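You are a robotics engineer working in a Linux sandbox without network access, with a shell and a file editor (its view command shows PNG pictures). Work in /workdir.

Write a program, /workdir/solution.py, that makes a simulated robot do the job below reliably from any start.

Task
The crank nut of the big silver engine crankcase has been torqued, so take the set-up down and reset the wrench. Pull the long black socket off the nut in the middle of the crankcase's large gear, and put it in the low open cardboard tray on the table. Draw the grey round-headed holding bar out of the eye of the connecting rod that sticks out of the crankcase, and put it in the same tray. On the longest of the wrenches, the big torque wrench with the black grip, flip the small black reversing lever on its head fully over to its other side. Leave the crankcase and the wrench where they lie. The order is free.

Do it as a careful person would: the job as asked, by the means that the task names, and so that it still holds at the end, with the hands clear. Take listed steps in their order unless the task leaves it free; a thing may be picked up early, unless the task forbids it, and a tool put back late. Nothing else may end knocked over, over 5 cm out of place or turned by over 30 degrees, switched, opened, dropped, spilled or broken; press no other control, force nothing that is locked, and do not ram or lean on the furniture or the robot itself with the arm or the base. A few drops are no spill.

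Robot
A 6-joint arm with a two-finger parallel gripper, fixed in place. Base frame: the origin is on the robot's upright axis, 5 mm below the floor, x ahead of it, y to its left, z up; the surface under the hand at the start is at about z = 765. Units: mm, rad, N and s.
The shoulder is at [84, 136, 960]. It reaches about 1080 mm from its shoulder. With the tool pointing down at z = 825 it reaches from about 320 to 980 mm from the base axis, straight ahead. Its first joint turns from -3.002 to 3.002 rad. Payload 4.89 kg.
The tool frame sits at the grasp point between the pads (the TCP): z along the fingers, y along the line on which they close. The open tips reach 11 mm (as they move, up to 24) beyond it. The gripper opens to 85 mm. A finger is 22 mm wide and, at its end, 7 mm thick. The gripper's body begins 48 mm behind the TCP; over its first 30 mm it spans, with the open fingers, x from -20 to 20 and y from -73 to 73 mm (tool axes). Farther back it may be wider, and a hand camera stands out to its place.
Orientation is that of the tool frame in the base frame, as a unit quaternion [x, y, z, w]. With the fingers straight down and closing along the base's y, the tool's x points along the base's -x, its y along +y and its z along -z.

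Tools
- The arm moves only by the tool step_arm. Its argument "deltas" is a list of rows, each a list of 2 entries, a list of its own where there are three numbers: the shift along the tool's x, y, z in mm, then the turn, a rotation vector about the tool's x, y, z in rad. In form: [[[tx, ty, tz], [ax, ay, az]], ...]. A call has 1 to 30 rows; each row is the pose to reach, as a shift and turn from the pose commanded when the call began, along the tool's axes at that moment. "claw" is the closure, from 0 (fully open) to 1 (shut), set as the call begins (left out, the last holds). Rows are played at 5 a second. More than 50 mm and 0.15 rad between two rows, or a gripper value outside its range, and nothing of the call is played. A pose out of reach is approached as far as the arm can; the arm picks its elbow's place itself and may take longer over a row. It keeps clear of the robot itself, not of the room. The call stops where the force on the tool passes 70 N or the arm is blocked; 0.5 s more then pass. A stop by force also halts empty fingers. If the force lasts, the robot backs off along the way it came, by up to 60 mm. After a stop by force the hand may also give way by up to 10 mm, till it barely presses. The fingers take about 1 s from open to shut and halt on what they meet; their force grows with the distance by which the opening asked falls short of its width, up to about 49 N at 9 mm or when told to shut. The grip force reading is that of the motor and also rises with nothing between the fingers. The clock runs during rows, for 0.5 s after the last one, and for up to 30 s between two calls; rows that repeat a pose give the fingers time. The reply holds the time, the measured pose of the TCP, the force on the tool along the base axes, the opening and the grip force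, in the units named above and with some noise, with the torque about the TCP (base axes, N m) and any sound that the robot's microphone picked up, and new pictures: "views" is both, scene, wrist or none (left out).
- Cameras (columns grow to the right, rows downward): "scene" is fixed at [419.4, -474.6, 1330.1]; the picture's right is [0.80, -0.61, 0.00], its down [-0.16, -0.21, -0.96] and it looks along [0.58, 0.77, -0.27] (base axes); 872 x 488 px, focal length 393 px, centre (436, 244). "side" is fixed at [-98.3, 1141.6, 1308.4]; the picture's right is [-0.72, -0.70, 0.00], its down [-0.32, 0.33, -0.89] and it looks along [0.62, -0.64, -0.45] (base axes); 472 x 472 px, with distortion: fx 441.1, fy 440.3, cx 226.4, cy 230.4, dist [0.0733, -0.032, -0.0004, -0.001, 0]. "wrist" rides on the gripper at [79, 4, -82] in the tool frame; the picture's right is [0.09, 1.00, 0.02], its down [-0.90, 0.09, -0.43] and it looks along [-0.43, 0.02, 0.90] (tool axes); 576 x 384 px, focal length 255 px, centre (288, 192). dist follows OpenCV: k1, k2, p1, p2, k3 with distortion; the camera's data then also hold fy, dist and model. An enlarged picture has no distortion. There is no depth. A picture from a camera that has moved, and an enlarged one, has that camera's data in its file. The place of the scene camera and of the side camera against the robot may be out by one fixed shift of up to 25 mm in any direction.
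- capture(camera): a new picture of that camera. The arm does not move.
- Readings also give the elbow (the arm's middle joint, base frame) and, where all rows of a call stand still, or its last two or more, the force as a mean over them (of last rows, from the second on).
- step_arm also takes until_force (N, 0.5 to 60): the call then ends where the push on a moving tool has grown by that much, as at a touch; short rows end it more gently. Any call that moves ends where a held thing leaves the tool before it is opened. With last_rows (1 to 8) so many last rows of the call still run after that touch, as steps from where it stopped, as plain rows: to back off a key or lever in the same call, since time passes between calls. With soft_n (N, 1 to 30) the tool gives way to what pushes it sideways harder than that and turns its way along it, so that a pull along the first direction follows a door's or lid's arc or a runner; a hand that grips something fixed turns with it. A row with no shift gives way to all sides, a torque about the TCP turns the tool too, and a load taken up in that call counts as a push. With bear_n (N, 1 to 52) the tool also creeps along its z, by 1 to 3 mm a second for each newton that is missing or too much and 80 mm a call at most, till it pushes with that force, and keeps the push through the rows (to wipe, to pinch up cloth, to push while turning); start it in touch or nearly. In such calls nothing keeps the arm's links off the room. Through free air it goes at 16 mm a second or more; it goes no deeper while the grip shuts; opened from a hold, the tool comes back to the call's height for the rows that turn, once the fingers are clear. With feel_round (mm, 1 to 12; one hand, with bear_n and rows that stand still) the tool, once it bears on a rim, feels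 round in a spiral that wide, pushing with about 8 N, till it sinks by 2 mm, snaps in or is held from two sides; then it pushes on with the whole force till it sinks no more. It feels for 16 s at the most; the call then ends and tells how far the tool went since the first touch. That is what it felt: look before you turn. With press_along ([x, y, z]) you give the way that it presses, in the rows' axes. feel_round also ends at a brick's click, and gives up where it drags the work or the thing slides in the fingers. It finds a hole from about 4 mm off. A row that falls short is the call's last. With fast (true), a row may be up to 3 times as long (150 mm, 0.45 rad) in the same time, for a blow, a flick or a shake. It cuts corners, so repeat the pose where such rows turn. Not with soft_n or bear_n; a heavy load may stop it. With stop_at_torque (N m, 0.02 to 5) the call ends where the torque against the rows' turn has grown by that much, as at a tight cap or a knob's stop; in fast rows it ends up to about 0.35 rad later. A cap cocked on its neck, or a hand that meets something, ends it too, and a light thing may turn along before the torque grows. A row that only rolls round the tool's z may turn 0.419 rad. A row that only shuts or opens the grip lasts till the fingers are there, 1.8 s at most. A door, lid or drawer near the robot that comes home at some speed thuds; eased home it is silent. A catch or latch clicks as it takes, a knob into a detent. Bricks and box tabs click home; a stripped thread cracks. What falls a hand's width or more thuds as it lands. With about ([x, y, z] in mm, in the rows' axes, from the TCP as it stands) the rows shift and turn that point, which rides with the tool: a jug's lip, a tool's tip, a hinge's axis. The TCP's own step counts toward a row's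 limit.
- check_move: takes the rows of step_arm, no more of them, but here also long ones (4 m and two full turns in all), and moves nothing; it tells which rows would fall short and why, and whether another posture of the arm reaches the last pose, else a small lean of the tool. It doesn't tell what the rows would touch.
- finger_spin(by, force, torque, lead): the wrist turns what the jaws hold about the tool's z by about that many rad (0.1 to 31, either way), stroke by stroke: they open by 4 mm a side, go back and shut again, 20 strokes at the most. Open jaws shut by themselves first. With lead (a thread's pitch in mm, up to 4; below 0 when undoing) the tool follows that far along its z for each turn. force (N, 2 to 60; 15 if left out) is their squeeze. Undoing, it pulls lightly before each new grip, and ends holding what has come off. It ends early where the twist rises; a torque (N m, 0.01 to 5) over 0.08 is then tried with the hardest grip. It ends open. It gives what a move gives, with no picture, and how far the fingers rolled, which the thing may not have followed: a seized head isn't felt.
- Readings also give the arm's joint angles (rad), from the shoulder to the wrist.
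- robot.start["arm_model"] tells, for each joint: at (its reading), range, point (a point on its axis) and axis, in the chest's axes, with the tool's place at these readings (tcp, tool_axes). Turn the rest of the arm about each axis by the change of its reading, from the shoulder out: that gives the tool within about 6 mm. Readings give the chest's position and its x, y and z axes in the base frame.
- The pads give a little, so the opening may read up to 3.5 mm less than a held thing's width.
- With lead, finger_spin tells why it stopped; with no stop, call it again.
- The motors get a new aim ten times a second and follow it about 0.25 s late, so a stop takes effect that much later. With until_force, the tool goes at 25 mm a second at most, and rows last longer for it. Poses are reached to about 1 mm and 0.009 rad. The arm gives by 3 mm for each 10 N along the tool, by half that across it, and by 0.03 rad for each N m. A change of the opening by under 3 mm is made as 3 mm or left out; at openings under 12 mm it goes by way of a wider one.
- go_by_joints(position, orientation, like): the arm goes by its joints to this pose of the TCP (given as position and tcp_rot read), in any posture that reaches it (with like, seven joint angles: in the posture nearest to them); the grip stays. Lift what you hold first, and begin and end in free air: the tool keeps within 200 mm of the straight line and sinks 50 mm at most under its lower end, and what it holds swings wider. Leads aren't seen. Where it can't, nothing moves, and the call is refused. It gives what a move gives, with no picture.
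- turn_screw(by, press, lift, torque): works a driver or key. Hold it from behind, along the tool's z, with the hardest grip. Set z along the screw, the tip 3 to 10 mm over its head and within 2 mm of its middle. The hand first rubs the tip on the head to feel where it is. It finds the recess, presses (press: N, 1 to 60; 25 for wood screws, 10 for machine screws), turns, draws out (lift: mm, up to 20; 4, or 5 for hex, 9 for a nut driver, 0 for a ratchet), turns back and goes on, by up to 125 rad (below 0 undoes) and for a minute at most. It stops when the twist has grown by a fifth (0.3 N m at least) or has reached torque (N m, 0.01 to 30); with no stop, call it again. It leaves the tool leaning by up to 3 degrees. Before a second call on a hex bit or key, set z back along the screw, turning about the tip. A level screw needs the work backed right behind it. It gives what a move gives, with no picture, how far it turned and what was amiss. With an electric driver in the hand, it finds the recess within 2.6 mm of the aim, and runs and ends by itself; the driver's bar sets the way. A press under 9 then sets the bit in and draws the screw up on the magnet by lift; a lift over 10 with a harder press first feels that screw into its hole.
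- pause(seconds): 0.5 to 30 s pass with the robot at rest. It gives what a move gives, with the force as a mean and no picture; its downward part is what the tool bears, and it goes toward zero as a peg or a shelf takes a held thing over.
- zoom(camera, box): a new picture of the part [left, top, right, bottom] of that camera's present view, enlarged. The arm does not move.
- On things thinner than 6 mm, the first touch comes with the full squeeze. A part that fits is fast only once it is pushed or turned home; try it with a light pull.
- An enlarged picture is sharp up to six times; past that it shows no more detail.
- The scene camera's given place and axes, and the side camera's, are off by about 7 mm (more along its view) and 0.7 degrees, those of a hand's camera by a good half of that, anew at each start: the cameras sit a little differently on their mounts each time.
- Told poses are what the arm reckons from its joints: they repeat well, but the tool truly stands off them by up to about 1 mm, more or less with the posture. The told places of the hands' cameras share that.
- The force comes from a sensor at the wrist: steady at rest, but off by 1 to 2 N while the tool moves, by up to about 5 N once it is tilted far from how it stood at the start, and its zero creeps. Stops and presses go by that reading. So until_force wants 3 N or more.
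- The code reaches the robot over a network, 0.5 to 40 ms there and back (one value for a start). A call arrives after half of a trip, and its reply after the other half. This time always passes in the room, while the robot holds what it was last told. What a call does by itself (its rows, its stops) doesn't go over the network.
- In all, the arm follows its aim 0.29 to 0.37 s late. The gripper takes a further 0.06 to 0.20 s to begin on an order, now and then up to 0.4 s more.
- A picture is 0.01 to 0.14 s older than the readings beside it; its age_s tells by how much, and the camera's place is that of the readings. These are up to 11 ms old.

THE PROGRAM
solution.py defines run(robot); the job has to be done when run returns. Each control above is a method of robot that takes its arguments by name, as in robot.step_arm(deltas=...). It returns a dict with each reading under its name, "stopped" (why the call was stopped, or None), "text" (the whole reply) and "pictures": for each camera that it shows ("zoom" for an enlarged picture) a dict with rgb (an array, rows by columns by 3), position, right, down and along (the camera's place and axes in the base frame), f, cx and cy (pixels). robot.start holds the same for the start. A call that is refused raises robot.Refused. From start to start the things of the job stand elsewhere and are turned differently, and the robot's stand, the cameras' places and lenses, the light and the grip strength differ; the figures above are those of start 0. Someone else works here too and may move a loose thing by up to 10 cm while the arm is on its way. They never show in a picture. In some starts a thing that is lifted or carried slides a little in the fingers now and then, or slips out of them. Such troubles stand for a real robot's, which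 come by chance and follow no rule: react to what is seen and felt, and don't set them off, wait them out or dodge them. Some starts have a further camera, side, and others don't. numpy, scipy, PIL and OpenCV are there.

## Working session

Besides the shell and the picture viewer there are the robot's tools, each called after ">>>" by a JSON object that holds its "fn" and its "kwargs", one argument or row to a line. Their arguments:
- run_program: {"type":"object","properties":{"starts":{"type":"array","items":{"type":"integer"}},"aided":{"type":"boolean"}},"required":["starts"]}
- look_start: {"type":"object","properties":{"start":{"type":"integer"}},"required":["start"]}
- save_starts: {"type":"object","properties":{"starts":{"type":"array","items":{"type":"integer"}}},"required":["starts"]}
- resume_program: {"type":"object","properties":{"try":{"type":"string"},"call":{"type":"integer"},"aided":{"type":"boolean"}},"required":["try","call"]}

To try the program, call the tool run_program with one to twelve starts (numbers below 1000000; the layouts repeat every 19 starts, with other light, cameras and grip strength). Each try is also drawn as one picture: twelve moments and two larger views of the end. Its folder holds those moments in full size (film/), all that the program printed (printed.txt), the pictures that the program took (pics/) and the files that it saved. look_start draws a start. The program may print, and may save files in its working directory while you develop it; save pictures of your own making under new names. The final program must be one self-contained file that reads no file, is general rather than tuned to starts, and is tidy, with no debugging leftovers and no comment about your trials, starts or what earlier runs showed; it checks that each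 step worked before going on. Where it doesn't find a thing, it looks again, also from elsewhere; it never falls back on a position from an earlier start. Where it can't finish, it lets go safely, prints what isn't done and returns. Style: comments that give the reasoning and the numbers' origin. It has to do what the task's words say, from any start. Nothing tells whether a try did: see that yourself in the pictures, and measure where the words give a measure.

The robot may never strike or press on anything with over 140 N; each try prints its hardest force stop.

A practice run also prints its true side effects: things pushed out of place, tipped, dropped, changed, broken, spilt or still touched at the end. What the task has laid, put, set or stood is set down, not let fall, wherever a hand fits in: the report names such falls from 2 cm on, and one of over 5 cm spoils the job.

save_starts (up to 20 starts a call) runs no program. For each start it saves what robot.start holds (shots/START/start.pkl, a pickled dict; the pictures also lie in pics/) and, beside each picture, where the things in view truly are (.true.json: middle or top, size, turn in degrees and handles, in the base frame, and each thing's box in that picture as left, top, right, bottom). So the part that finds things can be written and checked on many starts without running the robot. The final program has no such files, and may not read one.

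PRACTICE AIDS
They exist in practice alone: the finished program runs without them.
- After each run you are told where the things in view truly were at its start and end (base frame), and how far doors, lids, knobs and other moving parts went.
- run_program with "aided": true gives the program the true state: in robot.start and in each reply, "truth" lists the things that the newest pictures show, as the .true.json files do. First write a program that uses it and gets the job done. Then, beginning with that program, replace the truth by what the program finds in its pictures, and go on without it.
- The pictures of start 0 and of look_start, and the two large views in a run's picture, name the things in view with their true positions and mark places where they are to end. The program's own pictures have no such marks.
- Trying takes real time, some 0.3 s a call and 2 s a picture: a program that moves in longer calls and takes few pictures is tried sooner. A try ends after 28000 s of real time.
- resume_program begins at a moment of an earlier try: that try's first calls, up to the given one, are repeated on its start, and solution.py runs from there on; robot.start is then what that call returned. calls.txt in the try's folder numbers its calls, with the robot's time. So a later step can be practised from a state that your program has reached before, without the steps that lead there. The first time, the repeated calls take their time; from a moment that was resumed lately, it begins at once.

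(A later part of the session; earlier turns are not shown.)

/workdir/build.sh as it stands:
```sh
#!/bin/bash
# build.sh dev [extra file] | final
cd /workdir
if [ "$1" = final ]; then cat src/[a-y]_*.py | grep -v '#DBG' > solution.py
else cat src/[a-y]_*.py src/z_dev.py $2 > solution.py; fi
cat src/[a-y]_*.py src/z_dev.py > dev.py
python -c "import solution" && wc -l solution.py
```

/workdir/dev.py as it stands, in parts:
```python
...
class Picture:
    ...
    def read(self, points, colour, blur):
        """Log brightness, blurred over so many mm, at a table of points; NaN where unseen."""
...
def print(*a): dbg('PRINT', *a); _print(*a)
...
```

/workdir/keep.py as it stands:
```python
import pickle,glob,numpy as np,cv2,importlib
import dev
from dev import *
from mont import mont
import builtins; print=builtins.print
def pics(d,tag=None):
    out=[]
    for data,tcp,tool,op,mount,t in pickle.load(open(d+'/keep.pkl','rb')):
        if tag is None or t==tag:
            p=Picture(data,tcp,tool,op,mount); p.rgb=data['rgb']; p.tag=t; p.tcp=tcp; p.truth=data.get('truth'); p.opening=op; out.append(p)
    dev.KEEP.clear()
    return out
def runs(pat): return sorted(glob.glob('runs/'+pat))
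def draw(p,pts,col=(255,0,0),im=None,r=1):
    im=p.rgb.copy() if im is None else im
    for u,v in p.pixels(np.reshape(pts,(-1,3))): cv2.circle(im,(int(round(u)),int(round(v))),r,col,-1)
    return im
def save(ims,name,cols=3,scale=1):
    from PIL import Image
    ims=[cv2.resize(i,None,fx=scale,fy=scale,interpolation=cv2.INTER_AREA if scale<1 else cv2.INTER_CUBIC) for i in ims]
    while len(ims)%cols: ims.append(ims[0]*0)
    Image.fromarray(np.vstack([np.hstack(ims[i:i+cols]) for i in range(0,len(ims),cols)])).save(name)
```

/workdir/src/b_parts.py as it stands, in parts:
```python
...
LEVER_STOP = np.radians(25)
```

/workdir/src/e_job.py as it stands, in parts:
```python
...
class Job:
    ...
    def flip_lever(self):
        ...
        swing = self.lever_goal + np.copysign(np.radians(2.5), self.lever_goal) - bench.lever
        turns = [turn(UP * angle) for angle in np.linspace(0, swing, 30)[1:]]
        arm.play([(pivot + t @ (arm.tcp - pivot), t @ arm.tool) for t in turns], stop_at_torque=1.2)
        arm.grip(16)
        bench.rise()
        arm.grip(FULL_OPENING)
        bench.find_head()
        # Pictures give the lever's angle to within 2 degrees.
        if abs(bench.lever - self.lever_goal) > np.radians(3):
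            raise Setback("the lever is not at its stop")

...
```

>>> {"fn": "run_program", "kwargs": {
  "starts": [118,119,120,121,122,123]
}}

```text
start 118: the program ran to its end; ended at 177 s after 75 calls; force stops 0; side effects: none; picture: runs/012_start118/film.png
truly, at the start (base frame, mm): deep socket middle [779.0, 291.0, 965.0], turned -105.0 degrees; card tray top [456.0, 751.0, 768.0], turned -28.0 degrees; crank holding bar middle [784.0, 187.0, 903.0], turned -108.0 degrees; large torque wrench reversing lever middle [739.0, 490.0, 791.0], turned to -0.0 degrees (shut 0.0, open 50.0); large torque wrench setting grip middle [596.0, 157.0, 783.0], turned to 0.0 degrees (shut 0.0, open 270.0)
truly, at the end (base frame, mm): deep socket middle [504.0, 754.0, 807.0], turned -12.0 degrees; card tray top [456.0, 751.0, 768.0], turned -28.0 degrees; crank holding bar middle [420.0, 772.0, 782.0], turned -27.0 degrees; large torque wrench reversing lever middle [744.0, 488.0, 791.0], turned to 50.0 degrees (shut 0.0, open 50.0); large torque wrench square drive middle [753.0, 518.0, 795.0], turned to 0.0 degrees (shut 0.0, open 360.0); crank nut middle [795.0, 285.0, 934.0], turned -105.0 degrees; small idler gear middle [859.0, 309.0, 941.0], turned to -0.0 degrees (shut 0.0, open 360.0); small torque wrench setting grip middle [644.0, 553.0, 781.0], turned to 0.0 degrees (shut 0.0, open 270.0); large starter gear middle [801.0, 282.0, 920.0], turned to 0.0 degrees (shut 0.0, open 360.0); engine crankcase middle [861.0, 420.0, 857.0], turned -105.0 degrees; bubble wrap middle [789.0, 571.0, 767.0]; large torque wrench middle [696.0, 378.0, 779.0], turned -112.0 degrees; small torque wrench middle [776.0, 628.0, 781.0], turned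 -150.0 degrees; taper punch middle [739.0, 641.0, 771.0], turned 119.0 degrees; can lid middle [779.0, 823.0, 947.0], turned -12.0 degrees; crankshaft middle [820.0, 275.0, 880.0], turned to -0.2 degrees (shut 0.0, open 360.0)
truly, parts that move: large torque wrench reversing lever turns from 0 (shut) to 50 (open) degrees: -0 at the start, -0 to 50 on the way, 50 at the end; large torque wrench setting grip turns from 0 (shut) to 270 (open) degrees: 0 at the start, 0 to 0 on the way, 0 at the end; large starter gear turns from 0 (shut) to 360 (open) degrees: 0 at the start, 0 to 0 on the way, 0 at the end; small idler gear turns from 0 (shut) to 360 (open) degrees: -0 at the start, -0 to -0 on the way, -0 at the end; crankshaft turns from 0 (shut) to 360 (open) degrees: -0.2 at the start, -0.2 to -0.2 on the way, -0.2 at the end; connecting rod turns from 0 (shut) to 360 (open) degrees: -12.3 at the start, -12.3 to -12.3 on the way, -12.3 at the end; cam chain turns from -100 (shut) to 100 (open) degrees: -1.5 at the start, -1.5 to -1.5 on the way, -1.5 at the end; cam chain turns from -100 (shut) to 100 (open) degrees: 1.4 at the start, 1.4 to 1.4 on the way, 1.4 at the end
Done: socket and bar are in the tray, the lever is over.

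start 119: the program ran to its end; ended at 189 s after 77 calls; force stops 0; side effects: none; picture: runs/012_start119/film.png
truly, at the start (base frame, mm): deep socket middle [694.0, -521.0, 957.0], turned -157.0 degrees; card tray top [851.0, 112.0, 761.0], turned 149.0 degrees; crank holding bar middle [614.0, -588.0, 895.0], turned -161.0 degrees; large torque wrench setting grip middle [475.0, -458.0, 776.0], turned to 0.0 degrees (shut 0.0, open 270.0)
truly, at the end (base frame, mm): deep socket middle [855.0, 63.0, 800.0], turned -112.0 degrees; card tray top [851.0, 112.0, 761.0], turned 149.0 degrees; crank holding bar middle [873.0, 150.0, 776.0], turned -122.0 degrees; large torque wrench reversing lever middle [828.0, -373.0, 783.0], turned to 50.0 degrees (shut 0.0, open 50.0); large torque wrench square drive middle [857.0, -362.0, 788.0], turned to 0.0 degrees (shut 0.0, open 360.0); crank nut middle [698.0, -537.0, 927.0], turned -157.0 degrees; small idler gear middle [756.0, -573.0, 934.0], turned to -0.0 degrees (shut 0.0, open 360.0); small torque wrench setting grip middle [819.0, -254.0, 774.0], turned to 0.0 degrees (shut 0.0, open 270.0); large starter gear middle [700.0, -543.0, 913.0], turned to 0.0 degrees (shut 0.0, open 360.0); engine crankcase middle [846.0, -507.0, 850.0], turned -157.0 degrees; bubble wrap middle [921.0, -357.0, 760.0]; can lid middle [1115.0, -196.0, 939.0], turned -65.0 degrees; small torque wrench middle [959.0, -312.0, 774.0], turned 157.0 degrees; taper punch middle [946.0, -275.0, 764.0], turned 67.0 degrees; large torque wrench middle [711.0, -399.0, 771.0], turned -166.0 degrees; extension bar middle [1005.0, -370.0, 774.0], turned 157.0 degrees
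truly, parts that move: large torque wrench setting grip turns from 0 (shut) to 270 (open) degrees: 0 at the start, 0 to 0 on the way, 0 at the end; large starter gear turns from 0 (shut) to 360 (open) degrees: 0 at the start, 0 to 0 on the way, 0 at the end; small idler gear turns from 0 (shut) to 360 (open) degrees: -0 at the start, -0 to -0 on the way, -0 at the end; crankshaft turns from 0 (shut) to 360 (open) degrees: -0.2 at the start, -0.2 to -0.2 on the way, -0.2 at the end; connecting rod turns from 0 (shut) to 360 (open) degrees: -12.3 at the start, -12.3 to -12.3 on the way, -12.3 at the end; cam chain turns from -100 (shut) to 100 (open) degrees: -1.5 at the start, -1.5 to -1.5 on the way, -1.5 at the end; chain tensioner guide turns from 0 (shut) to 12 (open) degrees: -0 at the start, -0 to -0 on the way, -0 at the end; cam chain turns from -100 (shut) to 100 (open) degrees: 1.4 at the start, 1.4 to 1.4 on the way, 1.4 at the end
Done: socket and bar are in the tray, the lever is over.

start 120: the program ran to its end; ended at 178 s after 77 calls; force stops 0; side effects: none; picture: runs/012_start120/film.png
truly, at the start (base frame, mm): deep socket middle [828.0, 134.0, 960.0], turned -114.0 degrees; card tray top [523.0, 612.0, 764.0], turned 152.0 degrees; crank holding bar middle [816.0, 31.0, 898.0], turned -118.0 degrees; large torque wrench reversing lever middle [820.0, 337.0, 786.0], turned to -0.0 degrees (shut 0.0, open 50.0); large torque wrench setting grip middle [626.0, 31.0, 779.0], turned to 0.0 degrees (shut 0.0, open 270.0); connecting rod middle [831.0, 61.0, 877.0], turned to -12.3 degrees (shut 0.0, open 360.0); large starter gear middle [848.0, 122.0, 916.0], turned to 0.0 degrees (shut 0.0, open 360.0); cam chain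 middle [784.0, 37.0, 808.0], turned to -3.1 degrees (shut -100.0, open 100.0); cam chain middle [805.0, 33.0, 818.0], turned to -5.5 degrees (shut -100.0, open 100.0); chain tensioner guide middle [872.0, -27.0, 874.0], turned to -0.0 degrees (shut 0.0, open 12.0); bottle cap middle [921.0, -78.0, 948.0], turned -52.0 degrees; cam chain middle [828.0, 27.0, 830.0], turned to 1.4 degrees (shut -100.0, open 100.0); cam chain middle [854.0, 22.0, 842.0], turned to -1.5 degrees (shut -100.0, open 100.0); crankshaft middle [866.0, 112.0, 876.0], turned to -0.2 degrees (shut 0.0, open 360.0); small idler gear middle [910.0, 139.0, 937.0], turned to -0.0 degrees (shut 0.0, open 360.0)
truly, at the end (base frame, mm): deep socket middle [576.0, 613.0, 803.0], turned -15.0 degrees; card tray top [523.0, 612.0, 764.0], turned 152.0 degrees; crank holding bar middle [485.0, 631.0, 779.0], turned -28.0 degrees; large torque wrench reversing lever middle [826.0, 333.0, 786.0], turned to 50.0 degrees (shut 0.0, open 50.0); large torque wrench square drive middle [840.0, 361.0, 791.0], turned to -0.0 degrees (shut 0.0, open 360.0); crank nut middle [842.0, 126.0, 930.0], turned -114.0 degrees; small idler gear middle [910.0, 139.0, 937.0], turned to -0.0 degrees (shut 0.0, open 360.0); large starter gear middle [848.0, 122.0, 916.0], turned to 0.0 degrees (shut 0.0, open 360.0); small torque wrench setting grip middle [737.0, 415.0, 777.0], turned to 0.0 degrees (shut 0.0, open 270.0); engine crankcase middle [930.0, 249.0, 853.0], turned -114.0 degrees; bubble wrap middle [882.0, 409.0, 763.0]; small torque wrench middle [879.0, 468.0, 777.0], turned -160.0 degrees; large torque wrench middle [758.0, 234.0, 774.0], turned -123.0 degrees; can lid middle [913.0, 659.0, 942.0], turned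 -21.0 degrees; taper punch middle [845.0, 486.0, 767.0], turned 110.0 degrees; crankshaft middle [866.0, 112.0, 876.0], turned to -0.2 degrees (shut 0.0, open 360.0)
truly, parts that move: large torque wrench reversing lever turns from 0 (shut) to 50 (open) degrees: -0 at the start, -0 to 50 on the way, 50 at the end; large torque wrench setting grip turns from 0 (shut) to 270 (open) degrees: 0 at the start, 0 to 0 on the way, 0 at the end; connecting rod turns from 0 (shut) to 360 (open) degrees: -12.3 at the start, -12.3 to -12.3 on the way, -12.3 at the end; large starter gear turns from 0 (shut) to 360 (open) degrees: 0 at the start, 0 to 0 on the way, 0 at the end; cam chain turns from -100 (shut) to 100 (open) degrees: -3.1 at the start, -3.1 to -3.1 on the way, -3.1 at the end; cam chain turns from -100 (shut) to 100 (open) degrees: -5.5 at the start, -5.6 to -5.5 on the way, -5.6 at the end; chain tensioner guide turns from 0 (shut) to 12 (open) degrees: -0 at the start, -0 to -0 on the way, -0 at the end; cam chain turns from -100 (shut) to 100 (open) degrees: 1.4 at the start, 1.4 to 1.4 on the way, 1.4 at the end
Done: socket and bar are in the tray, the lever is over.

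start 121: the program ran to its end; ended at 177 s after 75 calls; force stops 0; side effects: none; picture: runs/012_start121/film.png
truly, at the start (base frame, mm): deep socket middle [817.0, 234.0, 962.0], turned -106.0 degrees; card tray top [496.0, 566.0, 765.0], turned -91.0 degrees; crank holding bar middle [819.0, 130.0, 900.0], turned -110.0 degrees; large torque wrench reversing lever middle [781.0, 434.0, 788.0], turned to -0.0 degrees (shut 0.0, open 50.0); low cardboard tray middle [496.0, 566.0, 786.0], turned -91.0 degrees
truly, at the end (base frame, mm): deep socket middle [541.0, 592.0, 804.0], turned 8.0 degrees; card tray top [496.0, 566.0, 765.0], turned -91.0 degrees; crank holding bar middle [450.0, 568.0, 780.0], turned -1.0 degrees; large torque wrench reversing lever middle [786.0, 431.0, 788.0], turned to 50.0 degrees (shut 0.0, open 50.0); large torque wrench square drive middle [795.0, 461.0, 792.0], turned to 0.0 degrees (shut 0.0, open 360.0); crank nut middle [832.0, 228.0, 931.0], turned -106.0 degrees; small idler gear middle [896.0, 250.0, 938.0], turned to -0.0 degrees (shut 0.0, open 360.0); large starter gear middle [838.0, 225.0, 917.0], turned to 0.0 degrees (shut 0.0, open 360.0); small torque wrench setting grip middle [688.0, 499.0, 778.0], turned to 0.0 degrees (shut 0.0, open 270.0); engine crankcase middle [901.0, 361.0, 854.0], turned -106.0 degrees; bubble wrap middle [832.0, 514.0, 765.0]; small torque wrench middle [821.0, 571.0, 779.0], turned -152.0 degrees; large torque wrench middle [737.0, 322.0, 776.0], turned -113.0 degrees; taper punch middle [785.0, 585.0, 768.0], turned 118.0 degrees; can lid middle [829.0, 766.0, 944.0], turned -14.0 degrees; crankshaft middle [856.0, 217.0, 877.0], turned to -0.2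 degrees (shut 0.0, open 360.0)
truly, parts that move: large torque wrench reversing lever turns from 0 (shut) to 50 (open) degrees: -0 at the start, -0 to 50 on the way, 50 at the end; large starter gear turns from 0 (shut) to 360 (open) degrees: 0 at the start, 0 to 0 on the way, 0 at the end; small idler gear turns from 0 (shut) to 360 (open) degrees: -0 at the start, -0 to -0 on the way, -0 at the end; crankshaft turns from 0 (shut) to 360 (open) degrees: -0.2 at the start, -0.2 to -0.2 on the way, -0.2 at the end; connecting rod turns from 0 (shut) to 360 (open) degrees: -12.3 at the start, -12.3 to -12.2 on the way, -12.3 at the end; cam chain turns from -100 (shut) to 100 (open) degrees: -1.5 at the start, -1.5 to -1.5 on the way, -1.5 at the end; cam chain turns from -100 (shut) to 100 (open) degrees: 1.4 at the start, 1.4 to 1.4 on the way, 1.4 at the end; chain tensioner guide turns from 0 (shut) to 12 (open) degrees: -0 at the start, -0 to -0 on the way, -0 at the end
Done: socket and bar are in the tray, the lever is over.

start 122: the program ran to its end; ended at 180 s after 79 calls; force stops 0; side effects: none; picture: runs/012_start122/film.png
truly, at the start (base frame, mm): deep socket middle [435.0, 720.0, 952.0], turned -63.0 degrees; card tray top [37.0, 630.0, 756.0], turned -24.0 degrees; crank holding bar middle [508.0, 646.0, 890.0], turned -66.0 degrees; large torque wrench reversing lever middle [272.0, 840.0, 778.0], turned to -0.0 degrees (shut 0.0, open 50.0); lid middle [267.0, 392.0, 967.0], turned 79.0 degrees; motor oil bottle middle [267.0, 392.0, 863.0], turned 79.0 degrees; large starter gear middle [457.0, 728.0, 908.0], turned to 0.0 degrees (shut 0.0, open 360.0); large torque wrench setting grip middle [389.0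, 497.0, 770.0], turned to 0.0 degrees (shut 0.0, open 270.0); connecting rod middle [494.0, 677.0, 868.0], turned to -12.3 degrees (shut 0.0, open 360.0); small idler gear middle [482.0, 787.0, 928.0], turned to -0.0 degrees (shut 0.0, open 360.0); crankshaft middle [476.0, 735.0, 868.0], turned to -0.2 degrees (shut 0.0, open 360.0); cam chain middle [483.0, 625.0, 800.0], turned to -3.1 degrees (shut -100.0, open 100.0); cam chain middle [500.0, 638.0, 810.0], turned to -5.5 degrees (shut -100.0, open 100.0)
truly, at the end (base frame, mm): deep socket middle [87.0, 638.0, 795.0], turned -16.0 degrees; card tray top [37.0, 630.0, 756.0], turned -24.0 degrees; crank holding bar middle [2.0, 654.0, 770.0], turned -24.0 degrees; large torque wrench reversing lever middle [277.0, 842.0, 778.0], turned to 50.0 degrees (shut 0.0, open 50.0); large torque wrench square drive middle [264.0, 871.0, 783.0], turned to -0.0 degrees (shut 0.0, open 360.0); crank nut middle [450.0, 726.0, 922.0], turned -63.0 degrees; small idler gear middle [482.0, 787.0, 928.0], turned to -0.0 degrees (shut 0.0, open 360.0); large starter gear middle [457.0, 728.0, 908.0], turned to 0.0 degrees (shut 0.0, open 360.0); engine crankcase middle [409.0, 871.0, 845.0], turned -62.0 degrees; small torque wrench setting grip middle [159.0, 824.0, 769.0], turned to 0.0 degrees (shut 0.0, open 270.0); bubble wrap middle [254.0, 934.0, 755.0]; large torque wrench middle [312.0, 727.0, 766.0], turned -71.0 degrees; small torque wrench middle [206.0, 968.0, 769.0], turned -108.0 degrees; crankshaft middle [476.0, 735.0, 868.0], turned to -0.2 degrees (shut 0.0, open 360.0); taper punch middle [170.0, 953.0, 758.0], turned 162.0 degrees; can lid middle [77.0, 1114.0, 934.0], turned 30.0 degrees
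truly, parts that move: large torque wrench reversing lever turns from 0 (shut) to 50 (open) degrees: -0 at the start, -0 to 50 on the way, 50 at the end; large starter gear turns from 0 (shut) to 360 (open) degrees: 0 at the start, 0 to 0 on the way, 0 at the end; large torque wrench setting grip turns from 0 (shut) to 270 (open) degrees: 0 at the start, 0 to 0 on the way, 0 at the end; connecting rod turns from 0 (shut) to 360 (open) degrees: -12.3 at the start, -12.3 to -12.3 on the way, -12.3 at the end; small idler gear turns from 0 (shut) to 360 (open) degrees: -0 at the start, -0 to -0 on the way, -0 at the end; crankshaft turns from 0 (shut) to 360 (open) degrees: -0.2 at the start, -0.2 to -0.2 on the way, -0.2 at the end; cam chain turns from -100 (shut) to 100 (open) degrees: -3.1 at the start, -3.1 to -3.1 on the way, -3.1 at the end; cam chain turns from -100 (shut) to 100 (open) degrees: -5.5 at the start, -5.6 to -5.5 on the way, -5.6 at the end
Done: socket and bar are in the tray, the lever is over.

start 123: the program ran to its end; ended at 196 s after 85 calls; force stops 0; side effects: none; picture: runs/012_start123/film.png
truly, at the start (base frame, mm): deep socket middle [784.0, 162.0, 956.0], turned -111.0 degrees; card tray top [503.0, 761.0, 760.0], turned 133.0 degrees; crank holding bar middle [777.0, 59.0, 894.0], turned -115.0 degrees; large torque wrench reversing lever middle [765.0, 364.0, 782.0], turned to -0.0 degrees (shut 0.0, open 50.0)
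truly, at the end (base frame, mm): deep socket middle [548.0, 748.0, 799.0], turned -16.0 degrees; card tray top [503.0, 761.0, 760.0], turned 133.0 degrees; crank holding bar middle [467.0, 787.0, 774.0], turned -47.0 degrees; large torque wrench reversing lever middle [771.0, 361.0, 782.0], turned to 50.0 degrees (shut 0.0, open 50.0); large torque wrench square drive middle [783.0, 390.0, 787.0], turned to 0.0 degrees (shut 0.0, open 360.0); small idler gear middle [865.0, 171.0, 933.0], turned to -0.0 degrees (shut 0.0, open 360.0); small torque wrench setting grip middle [678.0, 437.0, 773.0], turned to 0.0 degrees (shut 0.0, open 270.0); can lid middle [840.0, 691.0, 938.0], turned -18.0 degrees; small torque wrench middle [816.0, 498.0, 773.0], turned -156.0 degrees; bubble wrap middle [823.0, 439.0, 759.0]; engine crankcase middle [879.0, 282.0, 849.0], turned -111.0 degrees; large starter gear middle [805.0, 151.0, 912.0], turned to 0.0 degrees (shut 0.0, open 360.0); taper punch middle [781.0, 514.0, 762.0], turned 113.0 degrees; extension bar middle [890.0, 492.0, 773.0], turned -156.0 degrees; large torque wrench middle [712.0, 257.0, 770.0], turned -118.0 degrees; small ratchet middle [785.0, 595.0, 766.0], turned -164.0 degrees
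truly, parts that move: large torque wrench reversing lever turns from 0 (shut) to 50 (open) degrees: -0 at the start, -0 to 50 on the way, 50 at the end; large starter gear turns from 0 (shut) to 360 (open) degrees: 0 at the start, 0 to 0 on the way, 0 at the end; small idler gear turns from 0 (shut) to 360 (open) degrees: -0 at the start, -0 to -0 on the way, -0 at the end; crankshaft turns from 0 (shut) to 360 (open) degrees: -0.2 at the start, -0.2 to -0.2 on the way, -0.2 at the end; connecting rod turns from 0 (shut) to 360 (open) degrees: -12.3 at the start, -12.3 to -12.1 on the way, -12.3 at the end; cam chain turns from -100 (shut) to 100 (open) degrees: -1.5 at the start, -1.5 to -1.5 on the way, -1.5 at the end; chain tensioner guide turns from 0 (shut) to 12 (open) degrees: -0 at the start, -0 to -0 on the way, -0 at the end; cam chain turns from -100 (shut) to 100 (open) degrees: 1.4 at the start, 1.4 to 1.4 on the way, 1.4 at the end
Done: socket and bar are in the tray, the lever is over.
```

```bash
cd /workdir && for d in runs/012_*; do echo "== $d"; grep -E '^(spot|check|tray |near|lever|H |cpu|PRINT|head)' $d/log.txt | cut -c1-170 | sed -E 's/array//g; s/ +/ /g' | awk '{printf "%s | ", $0} END{print ""}' | sed -E 's/\(\[[^]]*\]\)//g'; done
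```

```text
== runs/012_start118
tray swing [(0.6257111408369035, ), (0.49230824201435075, )] | tray 0.53 [453.54 749.56 763.59 2.66 1. ] | check case 0.50 [0.63 0.23 0. 0. ] | spot at 24.00 -42.00 1.00 | check_tray 0.24 [451.33 743.57 763.59 2.65 1.01] | H 58.41 60 | tray 0.47 [454.78 750.29 763.59 2.67 1. ] | spot socket [(0.64, 0, ), (0.18, 1, ), (0.14, 1, )] | check case 0.76 [ 0.15 -1. 0. 0. ] | spot at 6.00 42.00 21.23 | check_tray 0.26 [457.75 740.72 763.59 2.65 1.03] | H 84.21 85 | H 35.01 | tray 0.49 [455.9 749.29 763.59 2.67 0.99] | spot socket [(0.62, 0, ), (0.2, 1, ), (0.13, 1, )] | spot holding bar [(0.55, 0, ), (0.43, 1, ), (0.26, 1, ([504.52, 739.13, 778.09, 4.28] | head 0.79 [742.81 493.61 787.59 1.16] | lever 0.78 -25.79 | near 0.76 [ 0.05 -0.06 0.8 0. ] | H -0.22 | head 0.76 [741.81 493.63 787.59 1.18] | lever 0.75 26.47 | PRINT Done: socket and bar are in the tray, the lever is over. | cpu 12.85 | 
== runs/012_start119
tray swing [(0.48445937111853543, ), (0.43972115369510734, )] | tray swing [(0.6228779906286608, ), (0.460740987186745, )] | tray 0.60 [854.35 111.52 756.44 2.6 0.98] | check case 0.58 [0.53 0.08 0. 0. ] | spot at 24.00 -42.00 1.00 | check_tray 0.36 [847.53 111.11 756.44 2.6 0.97] | H 59.56 60 | tray 0.59 [854.17 111.76 756.44 2.59 0.99] | spot socket [(0.55, 0, ), (0.25, 1, ), (0.16, 0, )] | check case 0.75 [ 0.36 -1.03 0. 0. ] | spot at 0.00 42.00 12.00 | check_tray 0.45 [850.49 110.26 756.44 2.59 0.97] | H 84.26 85 | H 33.96 | tray 0.60 [854.33 112.39 756.44 2.6 0.99] | spot holding bar [(0.53, 0, ), (0.46, 1, ), (0.34, 0, ([872.51, 150.03, 775.94, 5.71] | spot socket [(0.57, 0, ), (0.29, 1, ), (0.2, 0, )] | head 0.80 [ 832.49 -369.01 780.44 0.23] | lever 0.77 -25.49 | near 0.74 [0.07 0.1 0.75 0.01] | H -0.13 | head 0.82 [ 832.7 -368.52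 780.44 0.24] | lever 0.79 24.43 | PRINT Done: socket and bar are in the tray, the lever is over. | cpu 13.27 | 
== runs/012_start120
tray swing [(0.48167912677962355, ), (0.44617307898539055, )] | tray swing [(0.6839646875504594, ), (0.500447392213566, )] | tray 0.50 [527.25 610.67 760.47 2.65 1.02] | check case 0.63 [-0.06 -0.22 0. 0. ] | spot at 24.00 -42.00 1.00 | check_tray 0.28 [525.13 608.75 760.47 2.65 1.02] | H 60.03 60 | tray 0.47 [527.23 608.28 760.47 2.65 1.01] | spot socket [(0.61, 0, ), (0.25, 0, ), (0.23, 1, )] | check case 0.72 [ 0.03 -1.55 0. 0. ] | spot at -0.00 48.00 20.40 | check_tray 0.32 [525.37 608.63 760.47 2.65 1.02] | H 80.63 85 | H 33.43 | tray 0.50 [528.03 610.01 760.47 2.65 1.02] | spot socket [(0.62, 0, ), (0.19, 1, ), (0.18, 0, )] | spot holding bar [(0.56, 0, ), (0.26, 1, ), (0.23, 1, ([571.23, 605.2 , 774.97, 3.89] | head 0.85 [826.71 340.7 784.47 1. ] | lever 0.77 -25.48 | near 0.81 [ 0.13 -0.1 -1.67 0. ] | H 1.47 | head 0.84 [827.1 340.1 784.47 1. ] | lever 0.80 25.02 | PRINT Done: socket and bar are in the tray, the lever is over. | cpu 13.02 | 
== runs/012_start121
tray swing [(0.7573890131163172, ), (0.611797535769135, )] | tray 0.45 [497.81 568.52 761.35 1.55 1. ] | check case 0.46 [ 0.57 -0.16 0. 0. ] | spot at 24.00 -42.00 1.00 | check_tray 0.31 [492.89 566.01 761.35 1.56 0.99] | H 58.75 60 | tray 0.50 [497.74 567.76 761.35 1.55 1. ] | spot socket [(0.64, 0, ), (0.31, 1, ), (0.25, 1, )] | check case 0.69 [ 0.82 -1.73 0. 0. ] | spot at -0.00 48.00 18.00 | check_tray 0.37 [492.1 565.84 761.35 1.56 0.99] | H 79.45 85 | H 32.75 | tray 0.47 [497.59 567.88 761.35 1.54 1. ] | spot socket [(0.65, 0, ), (0.31, 1, ), (0.27, 1, )] | spot holding bar [(0.55, 0, ), (0.41, 1, ), (0.39, 0, ([449.63, 562.54, 780.85, 1.56] | head 0.81 [786.25 438.15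 785.35 1.13] | lever 0.77 -25.38 | near 0.64 [ 0.13 -0.09 -0.57 0. ] | H 0.98 | head 0.80 [786.06 438.01 785.35 1.17] | lever 0.73 24.19 | PRINT Done: socket and bar are in the tray, the lever is over. | cpu 13.32 | 
== runs/012_start122
tray swing [(0.7110678185210447, ), (0.5400853736887425, )] | tray 0.51 [ 37.9 631.89 751.25 2.72 0.99] | check case 0.48 [1.35 0.56 0. 0. ] | spot at 24.00 -42.00 1.00 | check_tray 0.19 [ 34.02 622.15 751.25 2.71 0.99] | tray 0.34 [ 37.49 630.78 751.25 2.72 0.98] | H 58.75 60 | tray 0.55 [ 37.75 631.46 751.25 2.72 0.99] | spot socket [(0.61, 0, ), (0.29, 1, ), (0.27, 1, )] | check case 0.70 [ 1.21 -1.12 0. 0. ] | spot at 6.00 42.00 23.15 | check_tray 0.27 [ 37.11 634.31 751.25 2.69 0.98] | H 79.75 85 | H 33.25 | tray 0.53 [ 37.84 631.55 751.25 2.71 0.99] | spot socket [(0.6, 0, ), (0.28, 1, ), (0.17, 1, )] | spot holding bar [(0.56, 0, ), (0.56, 0, ), (0.44, 1, ([ -0.17, 650.4 , 765.75, 1.13] | head 0.76 [271.83 847.23 775.25 1.9 ] | lever 0.77 -26.88 | near 0.79 [-0.03 0.16 0.41 -0.01] | H 0.41 | head 0.76 [271.65 847.09 775.25 1.89] | lever 0.75 25.55 | PRINT Done: socket and bar are in the tray, the lever is over. | cpu 14.35 | 
== runs/012_start123
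tray swing [(0.45199041643188465, ), (0.4267842152699415, )] | tray swing [(0.7809817472765248, ), (0.5082587549572488, )] | tray 0.61 [504.84 764.36 756.35 2.33 0.98] | check case 0.60 [ 0.72 -0.27 0. 0. ] | spot at 24.00 -42.00 1.00 | check_tray 0.28 [503.99 758.36 756.35 2.32 0.96] | H 59.75 60 | tray 0.53 [504.23 763.67 756.35 2.33 0.99] | spot socket [(0.63, 0, ), (0.24, 1, ), (0.17, 0, )] | check case 0.70 [ 0.07 -1.35 0. 0. ] | spot at 0.00 42.00 12.00 | check_tray 0.32 [490.8 746.78 756.35 2.33 0.96] | tray 0.53 [508.18 761.62 756.35 2.33 0.97] | H 92.85 85 | H 36.45 | tray 0.55 [504.78 763.38 756.35 2.32 0.99] | spot holding bar [(0.56, 0, ), (0.42, 1, ), (0.25, 1, ([542.46, 741.8 , 770.85, 3.94] | spot socket [(0.64, 0, ), (0.28, 1, ), (0.2, 0, )] | head 0.84 [771.66 368.19 780.35 1.05] | lever 0.67 -24.39 | near 0.76 [-0.06 0.04 -0.89 -0. ] | H 1.40 | head 0.81 [772.33 368.69 780.35 1.09] | lever 0.71 23.56 | PRINT Done: socket and bar are in the tray, the lever is over. | cpu 17.71 | 
```

View /workdir/runs/012_start123/film.png

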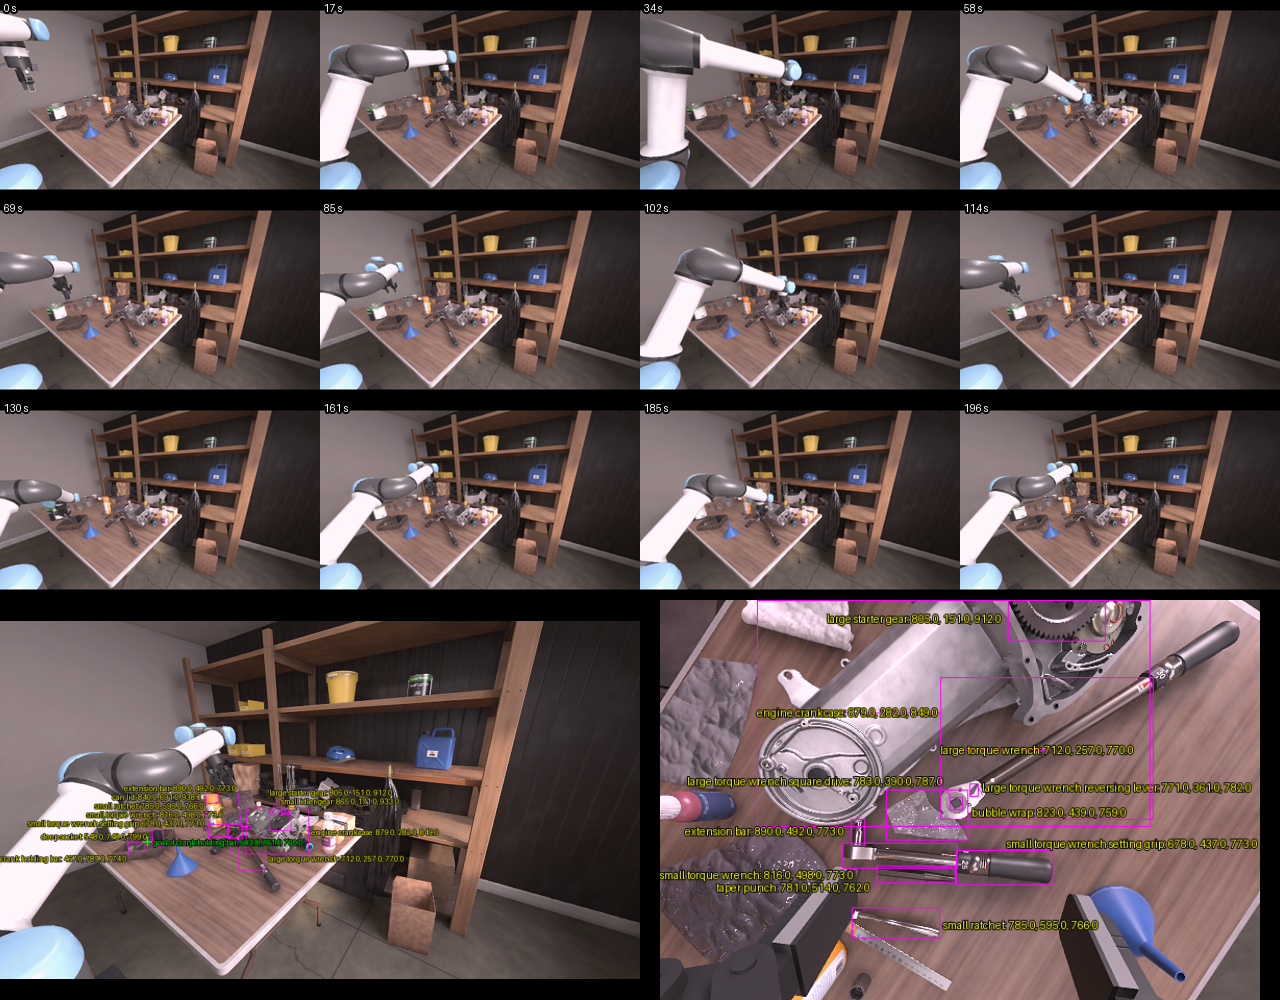

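```bash
cd /workdir && cat > t33.py <<'E'
from t20 import *
ims=[]
for d in ('runs/012_start122','runs/012_start123','runs/012_start118'):
    P=[p for p in pics(d) if p.tag in('check_tray','tray')]
    print([p.tag for p in P])
    ims+=[p.rgb for p in P if p.tag=='check_tray'][:2]+[P[2].rgb if '122' in d else P[4].rgb]
save(ims,'v/a.png',3,.8)
E
python t33.py
```

```text
['tray', 'check_tray', 'tray', 'tray', 'check_tray', 'tray']
['tray', 'check_tray', 'tray', 'check_tray', 'tray', 'tray']
['tray', 'check_tray', 'tray', 'check_tray', 'tray']
```

View /workdir/v/a.png

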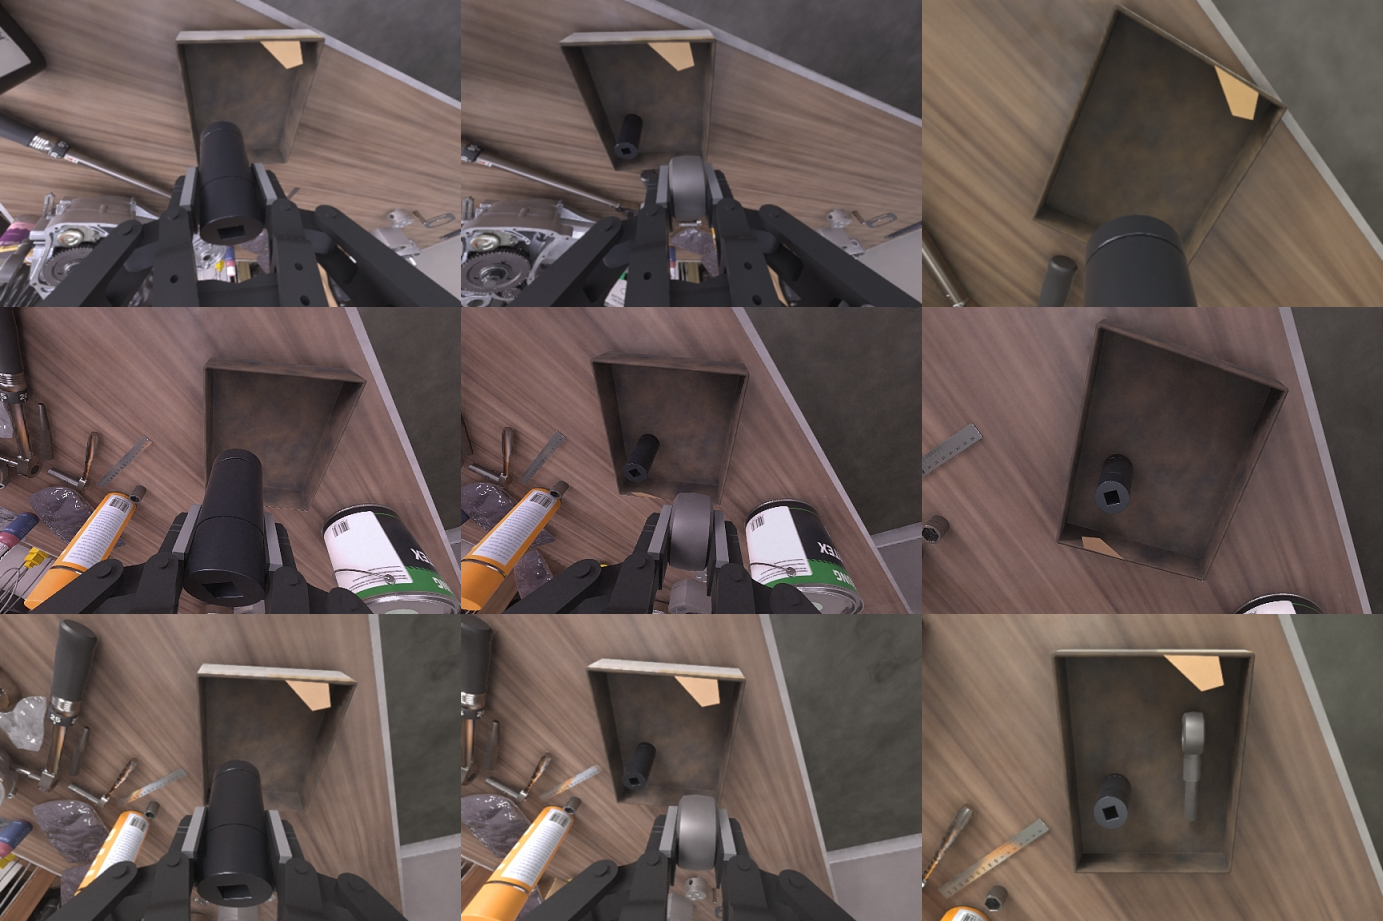

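```bash
cd /workdir && python - <<'E'
e=open('src/e_job.py').read()
e=e.replace("if abs(bench.lever - self.lever_goal) > np.radians(3):","if bench.lever * np.sign(self.lever_goal) < LEVER_STOP - np.radians(3):")
open('src/e_job.py','w').write(e)
E
./build.sh dev drop.py
```

```text
1185 solution.py
```

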